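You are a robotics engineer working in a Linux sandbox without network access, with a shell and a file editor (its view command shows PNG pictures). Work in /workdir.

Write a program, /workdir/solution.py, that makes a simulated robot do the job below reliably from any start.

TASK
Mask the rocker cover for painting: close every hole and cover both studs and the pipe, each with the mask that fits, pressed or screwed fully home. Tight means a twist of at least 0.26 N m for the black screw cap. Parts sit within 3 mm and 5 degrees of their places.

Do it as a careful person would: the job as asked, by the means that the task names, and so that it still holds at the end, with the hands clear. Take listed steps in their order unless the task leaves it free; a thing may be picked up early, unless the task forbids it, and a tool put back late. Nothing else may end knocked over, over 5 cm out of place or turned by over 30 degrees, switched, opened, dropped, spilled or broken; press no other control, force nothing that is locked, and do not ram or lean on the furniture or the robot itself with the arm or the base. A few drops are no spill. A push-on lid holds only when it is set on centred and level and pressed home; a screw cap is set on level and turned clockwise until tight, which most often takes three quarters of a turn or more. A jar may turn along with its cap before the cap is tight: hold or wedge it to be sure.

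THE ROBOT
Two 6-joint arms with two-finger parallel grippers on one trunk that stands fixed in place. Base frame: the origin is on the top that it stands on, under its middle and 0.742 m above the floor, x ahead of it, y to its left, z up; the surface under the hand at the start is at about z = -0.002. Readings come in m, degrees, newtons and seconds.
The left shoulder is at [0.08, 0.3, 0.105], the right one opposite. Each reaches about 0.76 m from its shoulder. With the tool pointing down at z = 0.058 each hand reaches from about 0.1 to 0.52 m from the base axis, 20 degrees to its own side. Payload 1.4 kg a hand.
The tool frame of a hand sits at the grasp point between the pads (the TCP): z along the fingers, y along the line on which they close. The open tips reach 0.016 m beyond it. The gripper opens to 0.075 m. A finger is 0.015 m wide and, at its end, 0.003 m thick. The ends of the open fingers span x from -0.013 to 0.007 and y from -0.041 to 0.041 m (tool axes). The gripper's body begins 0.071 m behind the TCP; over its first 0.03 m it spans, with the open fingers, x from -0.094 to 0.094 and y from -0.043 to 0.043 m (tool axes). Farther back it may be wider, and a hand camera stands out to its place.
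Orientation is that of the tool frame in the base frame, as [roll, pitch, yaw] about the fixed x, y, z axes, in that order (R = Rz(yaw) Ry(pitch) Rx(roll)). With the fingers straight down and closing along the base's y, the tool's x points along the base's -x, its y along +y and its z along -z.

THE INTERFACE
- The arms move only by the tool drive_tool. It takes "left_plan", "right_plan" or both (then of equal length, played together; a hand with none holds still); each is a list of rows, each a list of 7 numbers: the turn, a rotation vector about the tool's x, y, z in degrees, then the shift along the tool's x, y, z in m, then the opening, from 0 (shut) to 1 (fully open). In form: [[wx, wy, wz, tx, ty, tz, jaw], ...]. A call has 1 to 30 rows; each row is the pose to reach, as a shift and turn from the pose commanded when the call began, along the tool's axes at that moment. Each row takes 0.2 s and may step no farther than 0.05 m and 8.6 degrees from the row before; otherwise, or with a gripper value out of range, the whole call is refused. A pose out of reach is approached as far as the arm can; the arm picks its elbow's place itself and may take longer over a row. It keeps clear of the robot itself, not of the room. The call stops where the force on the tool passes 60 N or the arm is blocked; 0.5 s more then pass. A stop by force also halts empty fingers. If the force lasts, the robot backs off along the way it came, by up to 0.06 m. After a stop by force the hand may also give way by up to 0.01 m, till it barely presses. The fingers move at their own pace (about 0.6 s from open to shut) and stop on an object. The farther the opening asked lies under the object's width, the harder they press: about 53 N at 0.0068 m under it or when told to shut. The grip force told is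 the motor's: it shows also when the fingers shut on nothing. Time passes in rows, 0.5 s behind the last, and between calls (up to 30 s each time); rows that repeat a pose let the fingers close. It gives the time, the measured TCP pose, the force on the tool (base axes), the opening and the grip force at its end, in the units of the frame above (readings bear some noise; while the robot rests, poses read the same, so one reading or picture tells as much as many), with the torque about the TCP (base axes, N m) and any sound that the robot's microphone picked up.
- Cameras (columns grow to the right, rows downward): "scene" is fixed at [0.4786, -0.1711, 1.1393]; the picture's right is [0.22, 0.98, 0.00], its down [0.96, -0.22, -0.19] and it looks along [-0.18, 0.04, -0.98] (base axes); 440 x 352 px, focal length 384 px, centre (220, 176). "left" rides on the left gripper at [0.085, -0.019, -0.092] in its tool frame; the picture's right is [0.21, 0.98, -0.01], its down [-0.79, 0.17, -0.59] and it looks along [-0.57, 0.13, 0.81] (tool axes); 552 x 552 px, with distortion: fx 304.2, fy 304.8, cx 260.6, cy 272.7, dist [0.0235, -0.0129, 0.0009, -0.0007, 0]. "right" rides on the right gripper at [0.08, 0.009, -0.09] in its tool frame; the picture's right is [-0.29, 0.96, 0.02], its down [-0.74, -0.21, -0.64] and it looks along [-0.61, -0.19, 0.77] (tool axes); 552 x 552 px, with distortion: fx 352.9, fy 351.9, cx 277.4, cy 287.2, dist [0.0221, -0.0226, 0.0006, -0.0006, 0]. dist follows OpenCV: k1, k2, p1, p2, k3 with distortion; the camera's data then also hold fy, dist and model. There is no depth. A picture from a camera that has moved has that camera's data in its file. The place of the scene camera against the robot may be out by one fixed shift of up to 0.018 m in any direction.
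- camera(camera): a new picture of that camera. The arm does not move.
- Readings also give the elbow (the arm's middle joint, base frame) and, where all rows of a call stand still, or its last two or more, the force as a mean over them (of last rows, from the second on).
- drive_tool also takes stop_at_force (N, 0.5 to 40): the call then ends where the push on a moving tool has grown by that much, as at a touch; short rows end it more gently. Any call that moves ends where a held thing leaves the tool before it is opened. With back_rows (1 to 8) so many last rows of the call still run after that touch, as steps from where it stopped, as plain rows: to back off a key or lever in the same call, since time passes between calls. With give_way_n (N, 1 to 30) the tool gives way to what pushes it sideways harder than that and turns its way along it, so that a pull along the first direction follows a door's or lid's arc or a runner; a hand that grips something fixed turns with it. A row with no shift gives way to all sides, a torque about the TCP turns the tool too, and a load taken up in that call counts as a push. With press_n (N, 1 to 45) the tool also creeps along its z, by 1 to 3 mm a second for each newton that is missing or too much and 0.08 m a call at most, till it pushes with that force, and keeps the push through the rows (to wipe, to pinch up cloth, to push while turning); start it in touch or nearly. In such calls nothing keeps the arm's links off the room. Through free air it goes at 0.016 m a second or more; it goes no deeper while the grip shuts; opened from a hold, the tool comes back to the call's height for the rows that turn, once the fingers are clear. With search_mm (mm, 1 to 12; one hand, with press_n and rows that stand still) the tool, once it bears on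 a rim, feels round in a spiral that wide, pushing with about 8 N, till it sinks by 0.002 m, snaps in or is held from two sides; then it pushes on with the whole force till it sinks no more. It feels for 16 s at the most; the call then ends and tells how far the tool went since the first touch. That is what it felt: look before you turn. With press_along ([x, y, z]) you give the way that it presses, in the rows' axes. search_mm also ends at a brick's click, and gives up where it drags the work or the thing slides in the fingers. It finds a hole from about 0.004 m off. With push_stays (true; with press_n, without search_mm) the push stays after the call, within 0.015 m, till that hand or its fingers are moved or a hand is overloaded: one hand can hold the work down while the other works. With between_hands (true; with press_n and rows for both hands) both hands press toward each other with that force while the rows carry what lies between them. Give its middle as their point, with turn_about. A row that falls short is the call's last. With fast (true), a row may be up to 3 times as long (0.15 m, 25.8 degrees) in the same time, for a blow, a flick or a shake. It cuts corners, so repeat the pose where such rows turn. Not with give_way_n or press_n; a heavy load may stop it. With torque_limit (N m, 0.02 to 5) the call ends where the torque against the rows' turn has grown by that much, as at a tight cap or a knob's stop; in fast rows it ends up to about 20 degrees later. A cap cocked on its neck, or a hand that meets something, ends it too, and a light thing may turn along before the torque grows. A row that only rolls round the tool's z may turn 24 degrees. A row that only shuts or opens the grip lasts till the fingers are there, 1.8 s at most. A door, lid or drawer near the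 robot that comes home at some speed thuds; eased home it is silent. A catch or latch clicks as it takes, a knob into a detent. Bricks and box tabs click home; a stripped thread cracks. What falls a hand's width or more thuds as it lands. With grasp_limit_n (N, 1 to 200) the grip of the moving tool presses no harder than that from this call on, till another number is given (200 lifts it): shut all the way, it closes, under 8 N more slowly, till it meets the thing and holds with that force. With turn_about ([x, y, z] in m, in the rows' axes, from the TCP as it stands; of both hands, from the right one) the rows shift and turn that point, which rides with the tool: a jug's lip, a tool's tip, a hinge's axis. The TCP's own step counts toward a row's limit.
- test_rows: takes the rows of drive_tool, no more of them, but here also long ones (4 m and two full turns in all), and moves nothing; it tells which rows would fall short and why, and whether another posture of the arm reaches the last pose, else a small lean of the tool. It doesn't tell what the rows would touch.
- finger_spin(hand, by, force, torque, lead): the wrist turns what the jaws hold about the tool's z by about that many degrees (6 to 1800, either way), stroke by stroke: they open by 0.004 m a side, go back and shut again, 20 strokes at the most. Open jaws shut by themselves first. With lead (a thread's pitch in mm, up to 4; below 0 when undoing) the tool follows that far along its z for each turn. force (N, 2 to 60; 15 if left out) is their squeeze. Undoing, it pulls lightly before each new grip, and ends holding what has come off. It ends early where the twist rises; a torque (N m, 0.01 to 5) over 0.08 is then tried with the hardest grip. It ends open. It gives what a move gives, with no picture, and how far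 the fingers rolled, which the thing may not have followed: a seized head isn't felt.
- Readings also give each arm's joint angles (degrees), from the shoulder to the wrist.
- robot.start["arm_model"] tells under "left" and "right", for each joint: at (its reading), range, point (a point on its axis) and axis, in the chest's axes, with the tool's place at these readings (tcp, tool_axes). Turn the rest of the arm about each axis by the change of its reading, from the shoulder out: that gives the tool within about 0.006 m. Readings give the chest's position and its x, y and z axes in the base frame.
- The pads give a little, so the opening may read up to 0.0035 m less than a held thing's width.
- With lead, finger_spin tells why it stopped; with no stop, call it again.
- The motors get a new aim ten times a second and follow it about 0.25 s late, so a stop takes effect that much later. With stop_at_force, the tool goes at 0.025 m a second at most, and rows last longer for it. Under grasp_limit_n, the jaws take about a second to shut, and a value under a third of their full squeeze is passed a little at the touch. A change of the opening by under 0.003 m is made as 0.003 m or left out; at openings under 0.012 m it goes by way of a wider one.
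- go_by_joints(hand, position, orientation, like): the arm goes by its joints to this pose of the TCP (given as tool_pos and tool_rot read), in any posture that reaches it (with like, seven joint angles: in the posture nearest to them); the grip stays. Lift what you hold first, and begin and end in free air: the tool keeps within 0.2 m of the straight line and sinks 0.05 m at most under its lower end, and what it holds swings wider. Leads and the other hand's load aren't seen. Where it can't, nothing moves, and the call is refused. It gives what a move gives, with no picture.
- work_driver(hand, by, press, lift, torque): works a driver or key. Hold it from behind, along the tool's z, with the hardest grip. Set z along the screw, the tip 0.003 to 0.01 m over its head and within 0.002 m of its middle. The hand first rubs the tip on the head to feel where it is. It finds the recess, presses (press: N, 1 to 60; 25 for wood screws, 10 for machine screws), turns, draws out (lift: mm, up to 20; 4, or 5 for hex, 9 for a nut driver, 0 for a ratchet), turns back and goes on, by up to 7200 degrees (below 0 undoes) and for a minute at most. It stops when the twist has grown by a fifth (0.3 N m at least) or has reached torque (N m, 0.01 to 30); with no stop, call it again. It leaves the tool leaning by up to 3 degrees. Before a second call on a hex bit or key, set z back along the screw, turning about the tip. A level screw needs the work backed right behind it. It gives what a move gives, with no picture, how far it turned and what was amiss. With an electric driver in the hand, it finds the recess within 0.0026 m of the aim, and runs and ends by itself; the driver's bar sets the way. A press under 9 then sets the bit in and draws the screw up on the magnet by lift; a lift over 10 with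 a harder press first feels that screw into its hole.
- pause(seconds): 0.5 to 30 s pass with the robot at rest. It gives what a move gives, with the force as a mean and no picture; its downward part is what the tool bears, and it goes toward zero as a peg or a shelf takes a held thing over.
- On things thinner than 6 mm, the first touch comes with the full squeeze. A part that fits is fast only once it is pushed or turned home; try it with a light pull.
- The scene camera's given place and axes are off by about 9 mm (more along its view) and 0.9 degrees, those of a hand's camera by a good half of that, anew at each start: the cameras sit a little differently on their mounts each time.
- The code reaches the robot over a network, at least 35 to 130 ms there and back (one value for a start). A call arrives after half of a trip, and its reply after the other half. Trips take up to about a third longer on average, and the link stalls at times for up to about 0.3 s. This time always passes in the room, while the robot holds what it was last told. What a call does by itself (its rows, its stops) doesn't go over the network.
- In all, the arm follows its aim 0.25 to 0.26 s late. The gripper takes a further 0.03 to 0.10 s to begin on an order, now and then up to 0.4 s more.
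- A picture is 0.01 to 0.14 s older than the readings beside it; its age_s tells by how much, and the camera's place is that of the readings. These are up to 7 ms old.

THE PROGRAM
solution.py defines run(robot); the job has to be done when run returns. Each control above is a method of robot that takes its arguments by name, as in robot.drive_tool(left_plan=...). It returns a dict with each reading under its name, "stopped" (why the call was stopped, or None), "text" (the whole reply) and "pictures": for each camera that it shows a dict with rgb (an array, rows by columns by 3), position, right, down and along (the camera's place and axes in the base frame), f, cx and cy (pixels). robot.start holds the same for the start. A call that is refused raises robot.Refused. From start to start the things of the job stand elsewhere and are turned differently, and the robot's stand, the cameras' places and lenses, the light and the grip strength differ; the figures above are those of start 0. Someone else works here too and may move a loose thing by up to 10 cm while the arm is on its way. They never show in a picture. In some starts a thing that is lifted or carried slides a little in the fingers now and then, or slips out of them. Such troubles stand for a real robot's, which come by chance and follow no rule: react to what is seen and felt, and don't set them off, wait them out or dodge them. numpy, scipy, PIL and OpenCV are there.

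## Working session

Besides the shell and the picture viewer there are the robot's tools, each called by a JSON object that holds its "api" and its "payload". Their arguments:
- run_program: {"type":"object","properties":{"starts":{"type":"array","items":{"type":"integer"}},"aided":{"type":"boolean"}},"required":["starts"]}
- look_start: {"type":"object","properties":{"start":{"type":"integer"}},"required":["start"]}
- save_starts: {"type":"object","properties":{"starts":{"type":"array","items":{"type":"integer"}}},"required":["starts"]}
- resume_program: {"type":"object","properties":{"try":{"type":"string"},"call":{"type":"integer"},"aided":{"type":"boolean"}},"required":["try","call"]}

Start 0 reads:
t: 0.0
left_tool_pos: [0.397, 0.2942, 0.1178]
left_tool_rot: [-179.5, -0.3, -179.8]
left_contact_force: [-0.6, -0.2, 0.8]
left_wrist_torque: [0.01, -0.02, 0.02]
left_opening: 0.075
left_gripper_force: 0.0
left_joint angles: [0.6, 24.7, 0.0, 76.2, 79.4, 89.5, 0.9]
left_elbow: [0.19, 0.2988, 0.345]
right_tool_pos: [0.2599, -0.4757, 0.1249]
right_tool_rot: [180.0, -0.7, 179.3]
right_contact_force: [0.1, 0.3, 0.6]
right_wrist_torque: [-0.01, -0.02, 0.03]
right_opening: 0.075
right_gripper_force: 0.0
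right_joint angles: [-35.6, 6.7, 0.0, 97.6, 76.2, 90.4, -34.9]
right_elbow: [0.1006, -0.3301, 0.3671]
chest position: [0.0, -0.0001, 0.1051]
chest axes: [[1.0, 0.0, 0.0], [0.0, 1.0, 0.0], [0.0, 0.0, 1.0]]
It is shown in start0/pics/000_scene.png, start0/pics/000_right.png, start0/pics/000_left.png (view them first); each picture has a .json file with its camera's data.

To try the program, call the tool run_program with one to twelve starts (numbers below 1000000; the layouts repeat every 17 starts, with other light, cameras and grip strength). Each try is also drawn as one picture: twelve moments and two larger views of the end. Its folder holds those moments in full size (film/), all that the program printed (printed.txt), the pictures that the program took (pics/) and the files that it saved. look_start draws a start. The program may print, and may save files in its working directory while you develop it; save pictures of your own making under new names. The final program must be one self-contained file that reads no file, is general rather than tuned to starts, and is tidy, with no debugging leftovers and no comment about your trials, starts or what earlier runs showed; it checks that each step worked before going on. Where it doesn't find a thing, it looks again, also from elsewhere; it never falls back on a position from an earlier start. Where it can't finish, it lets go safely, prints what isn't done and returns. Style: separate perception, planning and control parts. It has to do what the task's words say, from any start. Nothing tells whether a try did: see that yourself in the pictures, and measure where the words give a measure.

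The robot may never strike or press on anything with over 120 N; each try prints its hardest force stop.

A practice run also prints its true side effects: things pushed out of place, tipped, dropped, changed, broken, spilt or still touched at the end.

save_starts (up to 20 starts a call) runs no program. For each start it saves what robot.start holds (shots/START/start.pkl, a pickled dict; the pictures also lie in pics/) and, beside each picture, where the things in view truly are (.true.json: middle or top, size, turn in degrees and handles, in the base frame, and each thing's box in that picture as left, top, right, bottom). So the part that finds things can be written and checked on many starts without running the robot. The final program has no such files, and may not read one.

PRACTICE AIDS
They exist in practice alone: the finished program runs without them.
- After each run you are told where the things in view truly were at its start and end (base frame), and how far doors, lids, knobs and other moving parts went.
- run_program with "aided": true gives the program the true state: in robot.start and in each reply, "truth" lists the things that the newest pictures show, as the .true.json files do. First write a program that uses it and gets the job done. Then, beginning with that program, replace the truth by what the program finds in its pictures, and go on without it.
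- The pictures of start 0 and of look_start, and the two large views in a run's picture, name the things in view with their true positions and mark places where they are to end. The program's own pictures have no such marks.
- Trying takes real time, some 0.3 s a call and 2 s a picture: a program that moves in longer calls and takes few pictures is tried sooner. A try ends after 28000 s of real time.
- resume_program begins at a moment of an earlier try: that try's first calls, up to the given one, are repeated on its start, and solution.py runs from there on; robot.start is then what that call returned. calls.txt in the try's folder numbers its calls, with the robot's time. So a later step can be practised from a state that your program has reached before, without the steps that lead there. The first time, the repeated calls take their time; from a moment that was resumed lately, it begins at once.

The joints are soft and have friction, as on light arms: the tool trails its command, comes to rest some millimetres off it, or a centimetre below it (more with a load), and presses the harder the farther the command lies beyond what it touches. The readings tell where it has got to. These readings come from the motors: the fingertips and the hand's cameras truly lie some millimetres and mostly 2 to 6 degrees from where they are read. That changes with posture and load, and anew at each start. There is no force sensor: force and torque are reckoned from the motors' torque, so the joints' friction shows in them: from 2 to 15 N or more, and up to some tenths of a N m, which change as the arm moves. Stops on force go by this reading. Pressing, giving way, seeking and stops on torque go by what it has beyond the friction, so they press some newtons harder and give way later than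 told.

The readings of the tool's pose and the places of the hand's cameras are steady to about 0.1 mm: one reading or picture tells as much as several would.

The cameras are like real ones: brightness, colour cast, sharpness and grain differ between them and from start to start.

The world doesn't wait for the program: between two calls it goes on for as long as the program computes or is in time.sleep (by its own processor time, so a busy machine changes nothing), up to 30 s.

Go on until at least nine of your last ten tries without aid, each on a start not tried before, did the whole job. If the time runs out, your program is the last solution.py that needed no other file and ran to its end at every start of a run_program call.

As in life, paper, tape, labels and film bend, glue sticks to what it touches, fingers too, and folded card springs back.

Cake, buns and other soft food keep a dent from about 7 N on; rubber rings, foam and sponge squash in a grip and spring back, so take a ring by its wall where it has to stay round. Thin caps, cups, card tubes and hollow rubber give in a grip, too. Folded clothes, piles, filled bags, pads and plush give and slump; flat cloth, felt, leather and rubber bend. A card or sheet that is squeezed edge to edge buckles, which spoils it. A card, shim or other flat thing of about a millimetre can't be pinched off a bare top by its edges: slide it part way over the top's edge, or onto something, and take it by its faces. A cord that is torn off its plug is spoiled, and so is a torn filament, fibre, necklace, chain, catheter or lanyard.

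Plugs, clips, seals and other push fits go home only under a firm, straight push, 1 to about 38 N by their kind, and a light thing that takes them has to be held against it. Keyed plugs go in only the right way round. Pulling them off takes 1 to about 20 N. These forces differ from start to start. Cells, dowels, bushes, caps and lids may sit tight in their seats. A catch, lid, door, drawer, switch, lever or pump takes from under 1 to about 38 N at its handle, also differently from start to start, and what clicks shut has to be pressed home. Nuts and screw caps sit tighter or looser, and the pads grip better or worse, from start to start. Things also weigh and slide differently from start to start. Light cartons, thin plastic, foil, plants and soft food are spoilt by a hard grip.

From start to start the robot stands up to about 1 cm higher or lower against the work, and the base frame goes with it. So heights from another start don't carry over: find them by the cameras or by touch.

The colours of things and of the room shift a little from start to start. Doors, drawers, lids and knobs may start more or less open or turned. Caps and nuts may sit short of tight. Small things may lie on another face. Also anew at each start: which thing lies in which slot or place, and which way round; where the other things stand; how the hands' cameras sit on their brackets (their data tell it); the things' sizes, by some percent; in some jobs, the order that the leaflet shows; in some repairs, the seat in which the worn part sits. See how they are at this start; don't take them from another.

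```bash
cd /workdir; ls -laR . | head -50; cat start0/pics/*.json; nproc; python3 -c "import cv2, scipy, numpy; print(cv2.__version__, scipy.__version__, numpy.__version__)"
```

```text
.:
total 16
drwxr-xr-x  4 agent agent 4096 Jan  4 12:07 .
drwxr-xr-x 22 root  root  4096 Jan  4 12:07 ..
drwxr-xr-x  2 agent agent 4096 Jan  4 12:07 pics
drwxr-xr-x  3 agent agent 4096 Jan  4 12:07 start0

./pics:
total 8
drwxr-xr-x 2 agent agent 4096 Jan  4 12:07 .
drwxr-xr-x 4 agent agent 4096 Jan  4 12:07 ..

./start0:
total 12
drwxr-xr-x 3 agent agent 4096 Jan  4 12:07 .
drwxr-xr-x 4 agent agent 4096 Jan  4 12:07 ..
drwxr-xr-x 2 agent agent 4096 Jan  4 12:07 pics

./start0/pics:
total 1024
drwxr-xr-x 2 agent agent   4096 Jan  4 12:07 .
drwxr-xr-x 3 agent agent   4096 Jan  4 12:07 ..
-rw-r--r-- 1 agent agent    278 Jan  1  1970 000_left.json
-rw-r--r-- 1 agent agent 348102 Jan  1  1970 000_left.png
-rw-r--r-- 1 agent agent    279 Jan  1  1970 000_right.json
-rw-r--r-- 1 agent agent 429035 Jan  1  1970 000_right.png
-rw-r--r-- 1 agent agent    198 Jan  1  1970 000_scene.json
-rw-r--r-- 1 agent agent 249283 Jan  1  1970 000_scene.png
{"position": [0.3135, 0.2753, 0.2105], "right": [-0.2173, 0.9761, -0.0007], "down": [0.7926, 0.1768, 0.5835], "along": [0.5697, 0.1263, -0.8121], "f": 304.2, "cx": 260.6, "cy": 272.7, "fy": 304.8, "dist": [0.0235, -0.0129, 0.0009, -0.0007, 0], "model": "radial", "age_s": 0.043}{"position": [0.1811, -0.4654, 0.2166], "right": [0.2958, 0.9551, -0.0194], "down": [0.7412, -0.2167, 0.6353], "along": [0.6026, -0.2023, -0.772], "f": 352.9, "cx": 277.4, "cy": 287.2, "fy": 351.9, "dist": [0.0221, -0.0226, 0.0006, -0.0006, 0], "model": "radial", "age_s": 0.022}{"position": [0.4786, -0.1711, 1.1393], "right": [0.2199, 0.9755, 0.0], "down": [0.9586, -0.2161, -0.1852],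 "along": [-0.1807, 0.0407, -0.9827], "f": 383.9, "cx": 220.0, "cy": 176.0, "age_s": 0.049}2
4.12.0 1.16.1 2.3.5
```

View /workdir/start0/pics/000_scene.png

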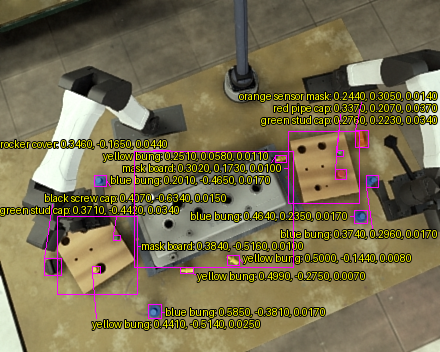

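View /workdir/start0/pics/000_right.png

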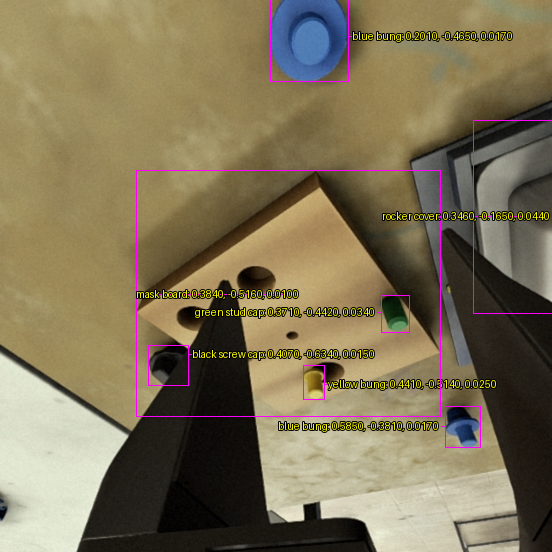

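View /workdir/start0/pics/000_left.png

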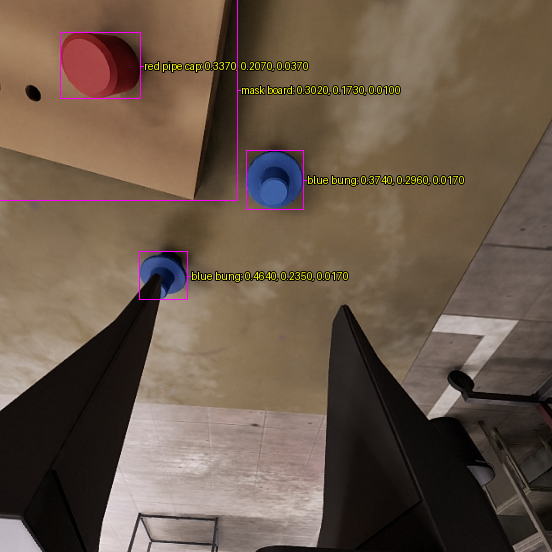

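{"api": "save_starts", "payload": {"starts": [0,1,2,3,4,5,6,7,8,9,10,11,12,13,14,15,16,17,18,19]}}

```text
shots/0: start.pkl, pics/000_scene.true.json, pics/000_right.true.json, pics/000_left.true.json
shots/1: start.pkl, pics/000_scene.true.json, pics/000_right.true.json, pics/000_left.true.json
shots/2: start.pkl, pics/000_scene.true.json, pics/000_right.true.json, pics/000_left.true.json
shots/3: start.pkl, pics/000_scene.true.json, pics/000_right.true.json, pics/000_left.true.json
shots/4: start.pkl, pics/000_scene.true.json, pics/000_right.true.json, pics/000_left.true.json
shots/5: start.pkl, pics/000_scene.true.json, pics/000_right.true.json, pics/000_left.true.json
shots/6: start.pkl, pics/000_scene.true.json, pics/000_right.true.json, pics/000_left.true.json
shots/7: start.pkl, pics/000_scene.true.json, pics/000_right.true.json, pics/000_left.true.json
shots/8: start.pkl, pics/000_scene.true.json, pics/000_right.true.json, pics/000_left.true.json
shots/9: start.pkl, pics/000_scene.true.json, pics/000_right.true.json, pics/000_left.true.json
shots/10: start.pkl, pics/000_scene.true.json, pics/000_right.true.json, pics/000_left.true.json
shots/11: start.pkl, pics/000_scene.true.json, pics/000_right.true.json, pics/000_left.true.json
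shots/12: start.pkl, pics/000_scene.true.json, pics/000_right.true.json, pics/000_left.true.json
shots/13: start.pkl, pics/000_scene.true.json, pics/000_right.true.json, pics/000_left.true.json
shots/14: start.pkl, pics/000_scene.true.json, pics/000_right.true.json, pics/000_left.true.json
shots/15: start.pkl, pics/000_scene.true.json, pics/000_right.true.json, pics/000_left.true.json
shots/16: start.pkl, pics/000_scene.true.json, pics/000_right.true.json, pics/000_left.true.json
shots/17: start.pkl, pics/000_scene.true.json, pics/000_right.true.json, pics/000_left.true.json
shots/18: start.pkl, pics/000_scene.true.json, pics/000_right.true.json, pics/000_left.true.json
shots/19: start.pkl, pics/000_scene.true.json, pics/000_right.true.json, pics/000_left.true.json
```

```bash
cd /workdir; ls shots/0/pics; cat shots/0/pics/000_scene.true.json; echo; python3 -c "
import pickle
d=pickle.load(open('shots/0/start.pkl','rb'))
for k,v in d.items():
    if k=='pictures':
        for c,p in v.items(): print(c,{a:(b.shape if a=='rgb' else b) for a,b in p.items()})
    else: print(k,repr(v))
"
```

```text
000_left.json
000_left.png
000_left.true.json
000_right.json
000_right.png
000_right.true.json
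000_scene.json
000_scene.png
000_scene.true.json
{"time_s": 0.0, "things": [{"name": "blue bung", "centre": [0.585, -0.381, 0.017], "size": [0.034, 0.034, 0.038], "yaw": -116.0, "tilt": 0, "foot_top_z": [-0.002, 0.036], "box": [148, 304, 161, 318]}, {"name": "blue bung", "centre": [0.201, -0.465, 0.017], "size": [0.034, 0.034, 0.038], "yaw": 77.0, "tilt": 0, "foot_top_z": [-0.002, 0.036], "box": [94, 175, 106, 186]}, {"name": "blue bung", "centre": [0.374, 0.296, 0.017], "size": [0.034, 0.034, 0.038], "yaw": -54.0, "tilt": 0, "foot_top_z": [-0.002, 0.036], "box": [366, 175, 378, 187]}, {"name": "blue bung", "centre": [0.464, 0.235, 0.017], "size": [0.034, 0.034, 0.038], "yaw": -74.0, "tilt": 0, "foot_top_z": [-0.002, 0.036], "box": [354, 210, 367, 223]}, {"name": "yellow bung", "centre": [0.441, -0.514, 0.025], "size": [0.018, 0.018, 0.036], "yaw": 136.0, "tilt": 2, "foot_top_z": [0.007, 0.043], "box": [92, 266, 100, 273]}, {"name": "yellow bung", "centre": [0.5, -0.144, 0.008], "size": [0.018, 0.018, 0.036], "yaw": 76.0, "tilt": 99, "foot_top_z": [-0.005, 0.02], "box": [227, 255, 239, 265]}, {"name": "yellow bung", "centre": [0.499, -0.275, 0.007], "size": [0.018, 0.018, 0.036], "yaw": 26.0, "tilt": 99, "foot_top_z": [-0.006, 0.021], "box": [180, 267, 193, 273]}, {"name": "yellow bung", "centre": [0.251, 0.058, 0.011], "size": [0.018, 0.018, 0.036], "yaw": 103.0, "tilt": 113, "foot_top_z": [-0.004, 0.027], "box": [275, 155, 286, 162]}, {"name": "green stud cap", "centre": [0.371, -0.442, 0.034], "size": [0.014, 0.014, 0.024], "yaw": 142.0, "tilt": 0, "foot_top_z": [0.022, 0.046], "box": [113, 235, 120, 240]}, {"name": "green stud cap", "centre": [0.276, 0.223, 0.034], "size": [0.014, 0.014, 0.024], "yaw": -140.0, "tilt": 0, "foot_top_z": [0.022, 0.046], "box": [336, 150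, 343, 156]}, {"name": "red pipe cap", "centre": [0.337, 0.207, 0.037], "size": [0.023, 0.023, 0.029], "yaw": -1.0, "tilt": 0, "foot_top_z": [0.022, 0.051], "box": [335, 169, 346, 179]}, {"name": "black screw cap", "centre": [0.407, -0.634, 0.015], "size": [0.045, 0.045, 0.033], "yaw": -171.0, "tilt": 0, "foot_top_z": [-0.002, 0.032], "box": [44, 258, 61, 275]}, {"name": "orange sensor mask", "centre": [0.244, 0.305, 0.014], "size": [0.056, 0.03, 0.034], "yaw": 166.0, "tilt": 30, "foot_top_z": [-0.016, 0.044], "box": [355, 130, 368, 147]}, {"name": "mask board", "centre": [0.384, -0.516, 0.01], "size": [0.162, 0.183, 0.024], "yaw": 111.0, "tilt": 0, "foot_top_z": [-0.002, 0.022], "box": [57, 216, 137, 294]}, {"name": "mask board", "centre": [0.302, 0.173, 0.01], "size": [0.162, 0.183, 0.024], "yaw": 88.0, "tilt": 0, "foot_top_z": [-0.002, 0.022], "box": [288, 131, 359, 203]}, {"name": "rocker cover", "centre": [0.346, -0.165, 0.044], "size": [0.42, 0.196, 0.075], "yaw": 100.0, "tilt": 0, "foot_top_z": [0.006, 0.081], "box": [134, 151, 293, 267]}]}
stopped None
text 't: 0.0\nleft_tool_pos: [0.397, 0.2942, 0.1178]\nleft_tool_rot: [-179.5, -0.3, -179.8]\nleft_contact_force: [-0.6, -0.2, 0.8]\nleft_wrist_torque: [0.01, -0.02, 0.02]\nleft_opening: 0.075\nleft_gripper_force: 0.0\nleft_joint angles: [0.6, 24.7, 0.0, 76.2, 79.4, 89.5, 0.9]\nleft_elbow: [0.19, 0.2988, 0.345]\nright_tool_pos: [0.2599, -0.4757, 0.1249]\nright_tool_rot: [180.0, -0.7, 179.3]\nright_contact_force: [0.1, 0.3, 0.6]\nright_wrist_torque: [-0.01, -0.02, 0.03]\nright_opening: 0.075\nright_gripper_force: 0.0\nright_joint angles: [-35.6, 6.7, 0.0, 97.6, 76.2, 90.4, -34.9]\nright_elbow: [0.1006, -0.3301, 0.3671]\nchest position: [0.0, -0.0001, 0.1051]\nchest axes: [[1.0, 0.0, 0.0], [0.0, 1.0, 0.0], [0.0, 0.0,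 1.0]]'
t 0.0
left_tool_pos [0.397, 0.2942, 0.1178]
left_tool_rot [-179.5, -0.3, -179.8]
left_contact_force [-0.6, -0.2, 0.8]
left_wrist_torque [0.01, -0.02, 0.02]
left_opening 0.075
left_gripper_force 0.0
left_joint angles [0.6, 24.7, 0.0, 76.2, 79.4, 89.5, 0.9]
left_elbow [0.19, 0.2988, 0.345]
right_tool_pos [0.2599, -0.4757, 0.1249]
right_tool_rot [180.0, -0.7, 179.3]
right_contact_force [0.1, 0.3, 0.6]
right_wrist_torque [-0.01, -0.02, 0.03]
right_opening 0.075
right_gripper_force 0.0
right_joint angles [-35.6, 6.7, 0.0, 97.6, 76.2, 90.4, -34.9]
right_elbow [0.1006, -0.3301, 0.3671]
chest position [0.0, -0.0001, 0.1051]
chest axes [[1.0, 0.0, 0.0], [0.0, 1.0, 0.0], [0.0, 0.0, 1.0]]
scene {'position': array([ 0.4786, -0.1711,  1.1393]), 'right': array([0.2199, 0.9755, 0.    ]), 'down': array([ 0.9586, -0.2161, -0.1852]), 'along': array([-0.1807,  0.0407, -0.9827]), 'f': 383.9, 'cx': 220.0, 'cy': 176.0, 'age_s': 0.049, 'rgb': (352, 440, 3)}
right {'position': array([ 0.1811, -0.4654,  0.2166]), 'right': array([ 0.2958,  0.9551, -0.0194]), 'down': array([ 0.7412, -0.2167,  0.6353]), 'along': array([ 0.6026, -0.2023, -0.772 ]), 'f': 352.9, 'cx': 277.4, 'cy': 287.2, 'fy': 351.9, 'dist': array([ 0.0221, -0.0226,  0.0006, -0.0006,  0.    ]), 'model': 'radial', 'age_s': 0.022, 'rgb': (552, 552, 3)}
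left {'position': array([0.3135, 0.2753, 0.2105]), 'right': array([-2.173e-01,  9.761e-01, -7.000e-04]), 'down': array([0.7926, 0.1768, 0.5835]), 'along': array([ 0.5697,  0.1263, -0.8121]), 'f': 304.2, 'cx': 260.6, 'cy': 272.7, 'fy': 304.8, 'dist': array([ 0.0235, -0.0129,  0.0009, -0.0007,  0.    ]), 'model': 'radial', 'age_s': 0.043, 'rgb': (552, 552, 3)}
arm_model {'left': {'at': [0.63, 24.69, 0.0, 76.18, 79.41, 89.46, 0.86], 'range': [[-148.0, 173.0], [-88.0, 118.0], [0.0, 0.0], [2.0, 175.0], [-88.0, 88.0], [2.0, 178.0], [-118.0, 118.0]], 'point': [[0.06, 0.3, -0.0409], [0.08, 0.2998, 0.0], [0.08, 0.2998, 0.0], [0.1903, 0.2985, 0.2399], [0.4422, 0.2958, 0.2526], [0.4813, 0.2954, 0.1784], [0.4416, 0.2955, 0.1433]], 'axis': [[0.0, 0.0, -1.0], [0.011, 0.9999, 0.0], [0.0, 0.0, 0.0], [0.011, 0.9999, 0.0], [0.011, 0.9999, 0.0], [0.9999, -0.011, -0.0049], [0.005, 0.0094, 0.9999]], 'slides': [False, False, False, False, False, False, False], 'tcp': [0.397, 0.2941, 0.0125], 'tool_axes': [[-1.0, -0.004, 0.005], [-0.004, 0.9999, -0.0093], [-0.005, -0.0094, -0.9999]]}, 'right': {'at': [-35.61, 6.74, 0.0, 97.6, 76.22, 90.41, -34.93], 'range': [[-148.0, 173.0], [-88.0, 118.0], [0.0, 0.0], [2.0, 175.0], [-88.0, 88.0], [2.0, 178.0], [-118.0, 118.0]], 'point': [[0.06, -0.3, -0.0409], [0.0763, -0.3116, 0.0], [0.0763, -0.3116, 0.0], [0.1014, -0.3297, 0.2622], [0.3065, -0.4765, 0.2597], [0.338, -0.4991, 0.1853], [0.3055, -0.4761, 0.1504]], 'axis': [[0.0, 0.0, 1.0], [0.5822, 0.813, 0.0], [0.0, 0.0, 0.0], [0.5822, 0.813, 0.0], [0.5822, 0.813, 0.0], [-0.813, 0.5822, 0.0097], [-0.012, -0.0002, -0.9999]], 'slides': [False, False, False, False, False, False, False], 'tcp': [0.2599, -0.4756, 0.0199], 'tool_axes': [[-0.9999, 0.0118, 0.012], [0.0118, 0.9999, -0.0004], [-0.012, -0.0002, -0.9999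]]}}
```

```bash
cd /workdir; mkdir -p tmp; python3 -c "
import json
for s in range(20):
    d=json.load(open(f'shots/{s}/pics/000_scene.true.json'))
    print('---',s)
    for t in d['things']:
        print('  ',t['name'].ljust(20),t['centre'],t['size'],t['yaw'],t['tilt'],t['foot_top_z'], {k:v for k,v in t.items() if k not in ('name','centre','size','yaw','tilt','foot_top_z','box')})
" > tmp/truth.txt; head -120 tmp/truth.txt
python3 -c "
import cv2
im=cv2.imread('shots/0/pics/000_scene.png')
cv2.imwrite('tmp/a.png',cv2.resize(im,None,fx=3,fy=3,interpolation=cv2.INTER_CUBIC))
"
```

```text
--- 0
   blue bung            [0.585, -0.381, 0.017] [0.034, 0.034, 0.038] -116.0 0 [-0.002, 0.036] {}
   blue bung            [0.201, -0.465, 0.017] [0.034, 0.034, 0.038] 77.0 0 [-0.002, 0.036] {}
   blue bung            [0.374, 0.296, 0.017] [0.034, 0.034, 0.038] -54.0 0 [-0.002, 0.036] {}
   blue bung            [0.464, 0.235, 0.017] [0.034, 0.034, 0.038] -74.0 0 [-0.002, 0.036] {}
   yellow bung          [0.441, -0.514, 0.025] [0.018, 0.018, 0.036] 136.0 2 [0.007, 0.043] {}
   yellow bung          [0.5, -0.144, 0.008] [0.018, 0.018, 0.036] 76.0 99 [-0.005, 0.02] {}
   yellow bung          [0.499, -0.275, 0.007] [0.018, 0.018, 0.036] 26.0 99 [-0.006, 0.021] {}
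   yellow bung          [0.251, 0.058, 0.011] [0.018, 0.018, 0.036] 103.0 113 [-0.004, 0.027] {}
   green stud cap       [0.371, -0.442, 0.034] [0.014, 0.014, 0.024] 142.0 0 [0.022, 0.046] {}
   green stud cap       [0.276, 0.223, 0.034] [0.014, 0.014, 0.024] -140.0 0 [0.022, 0.046] {}
   red pipe cap         [0.337, 0.207, 0.037] [0.023, 0.023, 0.029] -1.0 0 [0.022, 0.051] {}
   black screw cap      [0.407, -0.634, 0.015] [0.045, 0.045, 0.033] -171.0 0 [-0.002, 0.032] {}
   orange sensor mask   [0.244, 0.305, 0.014] [0.056, 0.03, 0.034] 166.0 30 [-0.016, 0.044] {}
   mask board           [0.384, -0.516, 0.01] [0.162, 0.183, 0.024] 111.0 0 [-0.002, 0.022] {}
   mask board           [0.302, 0.173, 0.01] [0.162, 0.183, 0.024] 88.0 0 [-0.002, 0.022] {}
   rocker cover         [0.346, -0.165, 0.044] [0.42, 0.196, 0.075] 100.0 0 [0.006, 0.081] {}
--- 1
   blue bung            [0.487, -0.09, 0.014] [0.03, 0.03, 0.033] -9.0 0 [-0.002, 0.031] {}
   blue bung            [0.449, 0.143, 0.014] [0.03, 0.03, 0.033] 108.0 0 [-0.002, 0.031] {}
   blue bung            [0.528, -0.261, 0.014] [0.03, 0.03, 0.033] -144.0 0 [-0.002, 0.031] {}
   blue bung            [0.418, -0.643, 0.014] [0.03, 0.03, 0.033] -14.0 0 [-0.002, 0.031] {}
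   yellow bung          [0.402, 0.111, 0.006] [0.016, 0.016, 0.031] -177.0 99 [-0.006, 0.017] {}
   yellow bung          [0.144, -0.271, 0.006] [0.016, 0.016, 0.031] -63.0 99 [-0.006, 0.017] {}
   yellow bung          [0.355, 0.237, 0.006] [0.016, 0.016, 0.031] -18.0 99 [-0.004, 0.016] {}
   yellow bung          [0.619, -0.387, 0.006] [0.016, 0.016, 0.031] -64.0 99 [-0.006, 0.017] {}
   green stud cap       [0.376, -0.523, 0.029] [0.012, 0.012, 0.02] 61.0 0 [0.019, 0.039] {}
   red pipe cap         [0.325, -0.553, 0.031] [0.02, 0.02, 0.025] 78.0 0 [0.019, 0.044] {}
   black screw cap      [0.125, 0.082, 0.012] [0.039, 0.039, 0.029] 33.0 0 [-0.002, 0.027] {}
   orange sensor mask   [0.51, -0.642, 0.011] [0.048, 0.026, 0.03] -72.0 30 [-0.015, 0.037] {}
   mask board           [0.279, 0.152, 0.008] [0.14, 0.158, 0.02] -54.0 0 [-0.002, 0.019] {}
   mask board           [0.375, -0.494, 0.008] [0.14, 0.158, 0.02] -75.0 0 [-0.002, 0.019] {}
   rocker cover         [0.319, -0.17, 0.037] [0.363, 0.169, 0.065] -75.0 0 [0.005, 0.07] {}
--- 2
   blue bung            [0.222, -0.498, 0.011] [0.033, 0.033, 0.036] 102.0 0 [-0.007, 0.029] {}
   blue bung            [0.607, -0.457, 0.011] [0.033, 0.033, 0.036] -56.0 0 [-0.007, 0.029] {}
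   blue bung            [0.126, 0.183, 0.011] [0.033, 0.033, 0.036] 97.0 0 [-0.007, 0.029] {}
   blue bung            [0.576, 0.116, 0.011] [0.033, 0.033, 0.036] 171.0 0 [-0.007, 0.029] {}
   yellow bung          [0.496, -0.196, 0.002] [0.017, 0.017, 0.034] -37.0 99 [-0.011, 0.015] {}
   yellow bung          [0.195, 0.208, 0.002] [0.017, 0.017, 0.034] 125.0 99 [-0.011, 0.015] {}
   yellow bung          [0.505, -0.331, 0.002] [0.017, 0.017, 0.034] 110.0 99 [-0.011, 0.015] {}
   yellow bung          [0.229, 0.039, 0.002] [0.017, 0.017, 0.034] 175.0 99 [-0.011, 0.015] {}
   green stud cap       [0.355, 0.345, 0.027] [0.013, 0.013, 0.023] 35.0 0 [0.016, 0.039] {}
   green stud cap       [0.345, -0.316, 0.027] [0.013, 0.013, 0.023] -169.0 0 [0.016, 0.039] {}
   red pipe cap         [0.41, -0.327, 0.03] [0.022, 0.022, 0.028] 155.0 0 [0.016, 0.044] {}
   black screw cap      [0.212, -0.292, 0.009] [0.043, 0.043, 0.032] 13.0 0 [-0.007, 0.025] {}
   orange sensor mask   [0.36, 0.428, 0.008] [0.053, 0.029, 0.033] -136.0 19 [-0.017, 0.033] {}
   mask board           [0.353, 0.309, 0.005] [0.154, 0.175, 0.023] 93.0 0 [-0.007, 0.016] {}
   mask board           [0.363, -0.37, 0.005] [0.154, 0.175, 0.023] 82.0 0 [-0.007, 0.016] {}
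   rocker cover         [0.354, -0.047, 0.036] [0.401, 0.187, 0.072] 90.0 0 [0.001, 0.072] {}
--- 3
   blue bung            [0.191, -0.038, 0.01] [0.031, 0.031, 0.034] -10.0 0 [-0.007, 0.027] {}
   blue bung            [0.34, -0.379, 0.01] [0.031, 0.031, 0.034] 156.0 0 [-0.007, 0.027] {}
   blue bung            [0.219, 0.218, 0.01] [0.031, 0.031, 0.034] 6.0 0 [-0.007, 0.027] {}
   blue bung            [0.209, 0.438, 0.01] [0.031, 0.031, 0.034] 142.0 0 [-0.007, 0.027] {}
   yellow bung          [0.477, -0.14, 0.001] [0.017, 0.017, 0.032] 23.0 99 [-0.011, 0.013] {}
   yellow bung          [0.481, 0.564, 0.001] [0.017, 0.017, 0.032] 137.0 99 [-0.011, 0.013] {}
   yellow bung          [0.465, -0.362, 0.001] [0.017, 0.017, 0.032] -132.0 99 [-0.011, 0.013] {}
   yellow bung          [0.483, 0.51, 0.001] [0.017, 0.017, 0.032] 151.0 99 [-0.011, 0.014] {}
   green stud cap       [0.415, -0.204, 0.025] [0.013, 0.013, 0.022] -166.0 0 [0.014, 0.036] {}
   green stud cap       [0.432, 0.47, 0.025] [0.013, 0.013, 0.022] -148.0 0 [0.014, 0.036] {}
   red pipe cap         [0.482, 0.434, 0.028] [0.021, 0.021, 0.027] -99.0 0 [0.014, 0.041] {}
   black screw cap      [0.485, -0.083, 0.008] [0.041, 0.041, 0.031] 158.0 0 [-0.007, 0.023] {}
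   orange sensor mask   [0.597, 0.203, 0.007] [0.051, 0.028, 0.031] 81.0 30 [-0.021, 0.034] {}
   mask board           [0.428, -0.263, 0.004] [0.148, 0.167, 0.022] 86.0 0 [-0.007, 0.014] {}
   mask board           [0.419, 0.412, 0.004] [0.148, 0.167, 0.022] 78.0 0 [-0.007, 0.014] {}
   rocker cover         [0.37, 0.108, 0.034] [0.384, 0.179, 0.069] 82.0 0 [0.0, 0.069] {}
--- 4
   blue bung            [0.225, -0.44, 0.011] [0.03, 0.03, 0.033] 36.0 0 [-0.006, 0.027] {}
   blue bung            [0.189, -0.624, 0.011] [0.03, 0.03, 0.033] -88.0 0 [-0.006, 0.027] {}
   blue bung            [0.19, -0.07, 0.011] [0.03, 0.03, 0.033] 34.0 0 [-0.006, 0.027] {}
   blue bung            [0.354, 0.086, 0.011] [0.03, 0.03, 0.033] -38.0 0 [-0.006, 0.027] {}
   yellow bung          [0.208, -0.269, 0.002] [0.016, 0.016, 0.031] 106.0 99 [-0.009, 0.014] {}
   yellow bung          [0.113, 0.018, 0.002] [0.016, 0.016, 0.031] 151.0 99 [-0.009, 0.014] {}
   yellow bung          [0.525, -0.427, 0.002] [0.016, 0.016, 0.031] -60.0 99 [-0.009, 0.014] {}
   yellow bung          [0.085, -0.055, 0.002] [0.016, 0.016, 0.031] 167.0 99 [-0.009, 0.014] {}
   green stud cap       [0.392, -0.471, 0.025] [0.012, 0.012, 0.021] 11.0 0 [0.015, 0.035] {}
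   red pipe cap         [0.339, 0.254, 0.028] [0.02, 0.02, 0.025] 156.0 0 [0.015, 0.04] {}
   black screw cap      [0.266, -0.514, 0.009] [0.039, 0.039, 0.029] -180.0 0 [-0.006, 0.023] {}
   orange sensor mask   [0.541, 0.095, 0.008] [0.049, 0.026, 0.03] 74.0 19 [-0.015, 0.031] {}
   mask board           [0.327, 0.19, 0.005] [0.14, 0.159, 0.021] 110.0 0 [-0.006, 0.015] {}
   mask board           [0.382, -0.509, 0.005] [0.14, 0.159, 0.021] 95.0 0 [-0.006, 0.015] {}
   rocker cover         [0.349, -0.159, 0.034] [0.364, 0.17, 0.065] 96.0 0 [0.001, 0.066] {}
--- 5
   blue bung            [0.601, -0.336, 0.012] [0.034, 0.034, 0.037] 42.0 0 [-0.007, 0.03] {}
   blue bung            [0.328, -0.6, 0.014] [0.034, 0.034, 0.037] -76.0 17 [-0.009, 0.036] {}
   blue bung            [0.37, 0.3, 0.012] [0.034, 0.034, 0.037] 158.0 0 [-0.007, 0.03] {}
   blue bung            [0.513, 0.133, 0.012] [0.034, 0.034, 0.037] -160.0 0 [-0.007, 0.03] {}
   yellow bung          [0.464, -0.512, 0.002] [0.018, 0.018, 0.035] -41.0 99 [-0.011, 0.015] {}
   yellow bung          [0.544, -0.207, 0.002] [0.018, 0.018, 0.035] 71.0 99 [-0.011, 0.015] {}
   yellow bung          [0.618, -0.22, 0.002] [0.018, 0.018, 0.035] -26.0 99 [-0.011, 0.015] {}
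   yellow bung          [0.162, 0.257, 0.002] [0.018, 0.018, 0.035] -91.0 99 [-0.009, 0.014] {}
   green stud cap       [0.292, -0.47, 0.028] [0.014, 0.014, 0.023] -10.0 0 [0.016, 0.04] {}
   green stud cap       [0.326, 0.214, 0.028] [0.014, 0.014, 0.023] 2.0 0 [0.016, 0.04] {}
   red pipe cap         [0.38, 0.231, 0.031] [0.022, 0.022, 0.028] 37.0 0 [0.016, 0.045] {}
   black screw cap      [0.2, -0.35, 0.01] [0.044, 0.044, 0.033] -143.0 0 [-0.007, 0.026] {}
   orange sensor mask   [0.114, 0.061, 0.008] [0.055, 0.029, 0.034] -56.0 19 [-0.017, 0.034] {}
   mask board           [0.288, -0.514, 0.005] [0.158, 0.179, 0.023] 104.0 0 [-0.007, 0.016] {}
   mask board           [0.315, 0.181, 0.005] [0.158, 0.179, 0.023] 97.0 0 [-0.007, 0.016] {}
   rocker cover         [0.339, -0.163, 0.037] [0.41, 0.192, 0.074] 96.0 0 [0.001, 0.074] {}
--- 6
   blue bung            [0.099, -0.139, 0.012] [0.032, 0.032, 0.034] -95.0 0 [-0.005, 0.029] {}
   blue bung            [0.122, -0.22, 0.012] [0.032, 0.032, 0.034] -128.0 0 [-0.005, 0.029] {}
   blue bung            [0.147, 0.176, 0.012] [0.032, 0.032, 0.034] -73.0 0 [-0.005, 0.029] {}
   blue bung            [0.472, 0.263, 0.012] [0.032, 0.032, 0.034] -87.0 0 [-0.005, 0.029] {}
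   yellow bung          [0.366, -0.431, 0.003] [0.017, 0.017, 0.033] -135.0 99 [-0.009, 0.015] {}
   yellow bung          [0.292, 0.467, 0.003] [0.017, 0.017, 0.033] 117.0 99 [-0.009, 0.015] {}
   yellow bung          [0.209, -0.351, 0.003] [0.017, 0.017, 0.033] -166.0 99 [-0.009, 0.015] {}
   yellow bung          [0.341, 0.255, 0.003] [0.017, 0.017, 0.033] -11.0 99 [-0.008, 0.014] {}
   green stud cap       [0.324, -0.285, 0.027] [0.013, 0.013, 0.022] -61.0 0 [0.016, 0.038] {}
   green stud cap       [0.333, 0.374, 0.027] [0.013, 0.013, 0.022] 145.0 0 [0.016, 0.038] {}
   red pipe cap         [0.364, 0.401, 0.03] [0.021, 0.021, 0.027] -25.0 0 [0.016, 0.043] {}
   black screw cap      [0.45, -0.406, 0.01] [0.041, 0.041, 0.031] 119.0 0 [-0.005, 0.025] {}
   orange sensor mask   [0.523, 0.175, 0.009] [0.051, 0.028, 0.032] -129.0 19 [-0.015, 0.033] {}
   mask board           [0.329, 0.347, 0.006] [0.148, 0.168, 0.022] 92.0 0 [-0.005, 0.016] {}
   mask board           [0.325, -0.348, 0.006] [0.148, 0.168, 0.022] 95.0 0 [-0.005, 0.016] {}
   rocker cover         [0.32, -0.012, 0.036] [0.384, 0.179, 0.069] 90.0 0 [0.002, 0.071] {}
--- 7
   blue bung            [0.344, -0.447, 0.015] [0.033, 0.033, 0.036] -87.0 0 [-0.003, 0.033] {}
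   blue bung            [0.142, -0.577, 0.015] [0.033, 0.033, 0.036] 121.0 0 [-0.003, 0.033] {}
```

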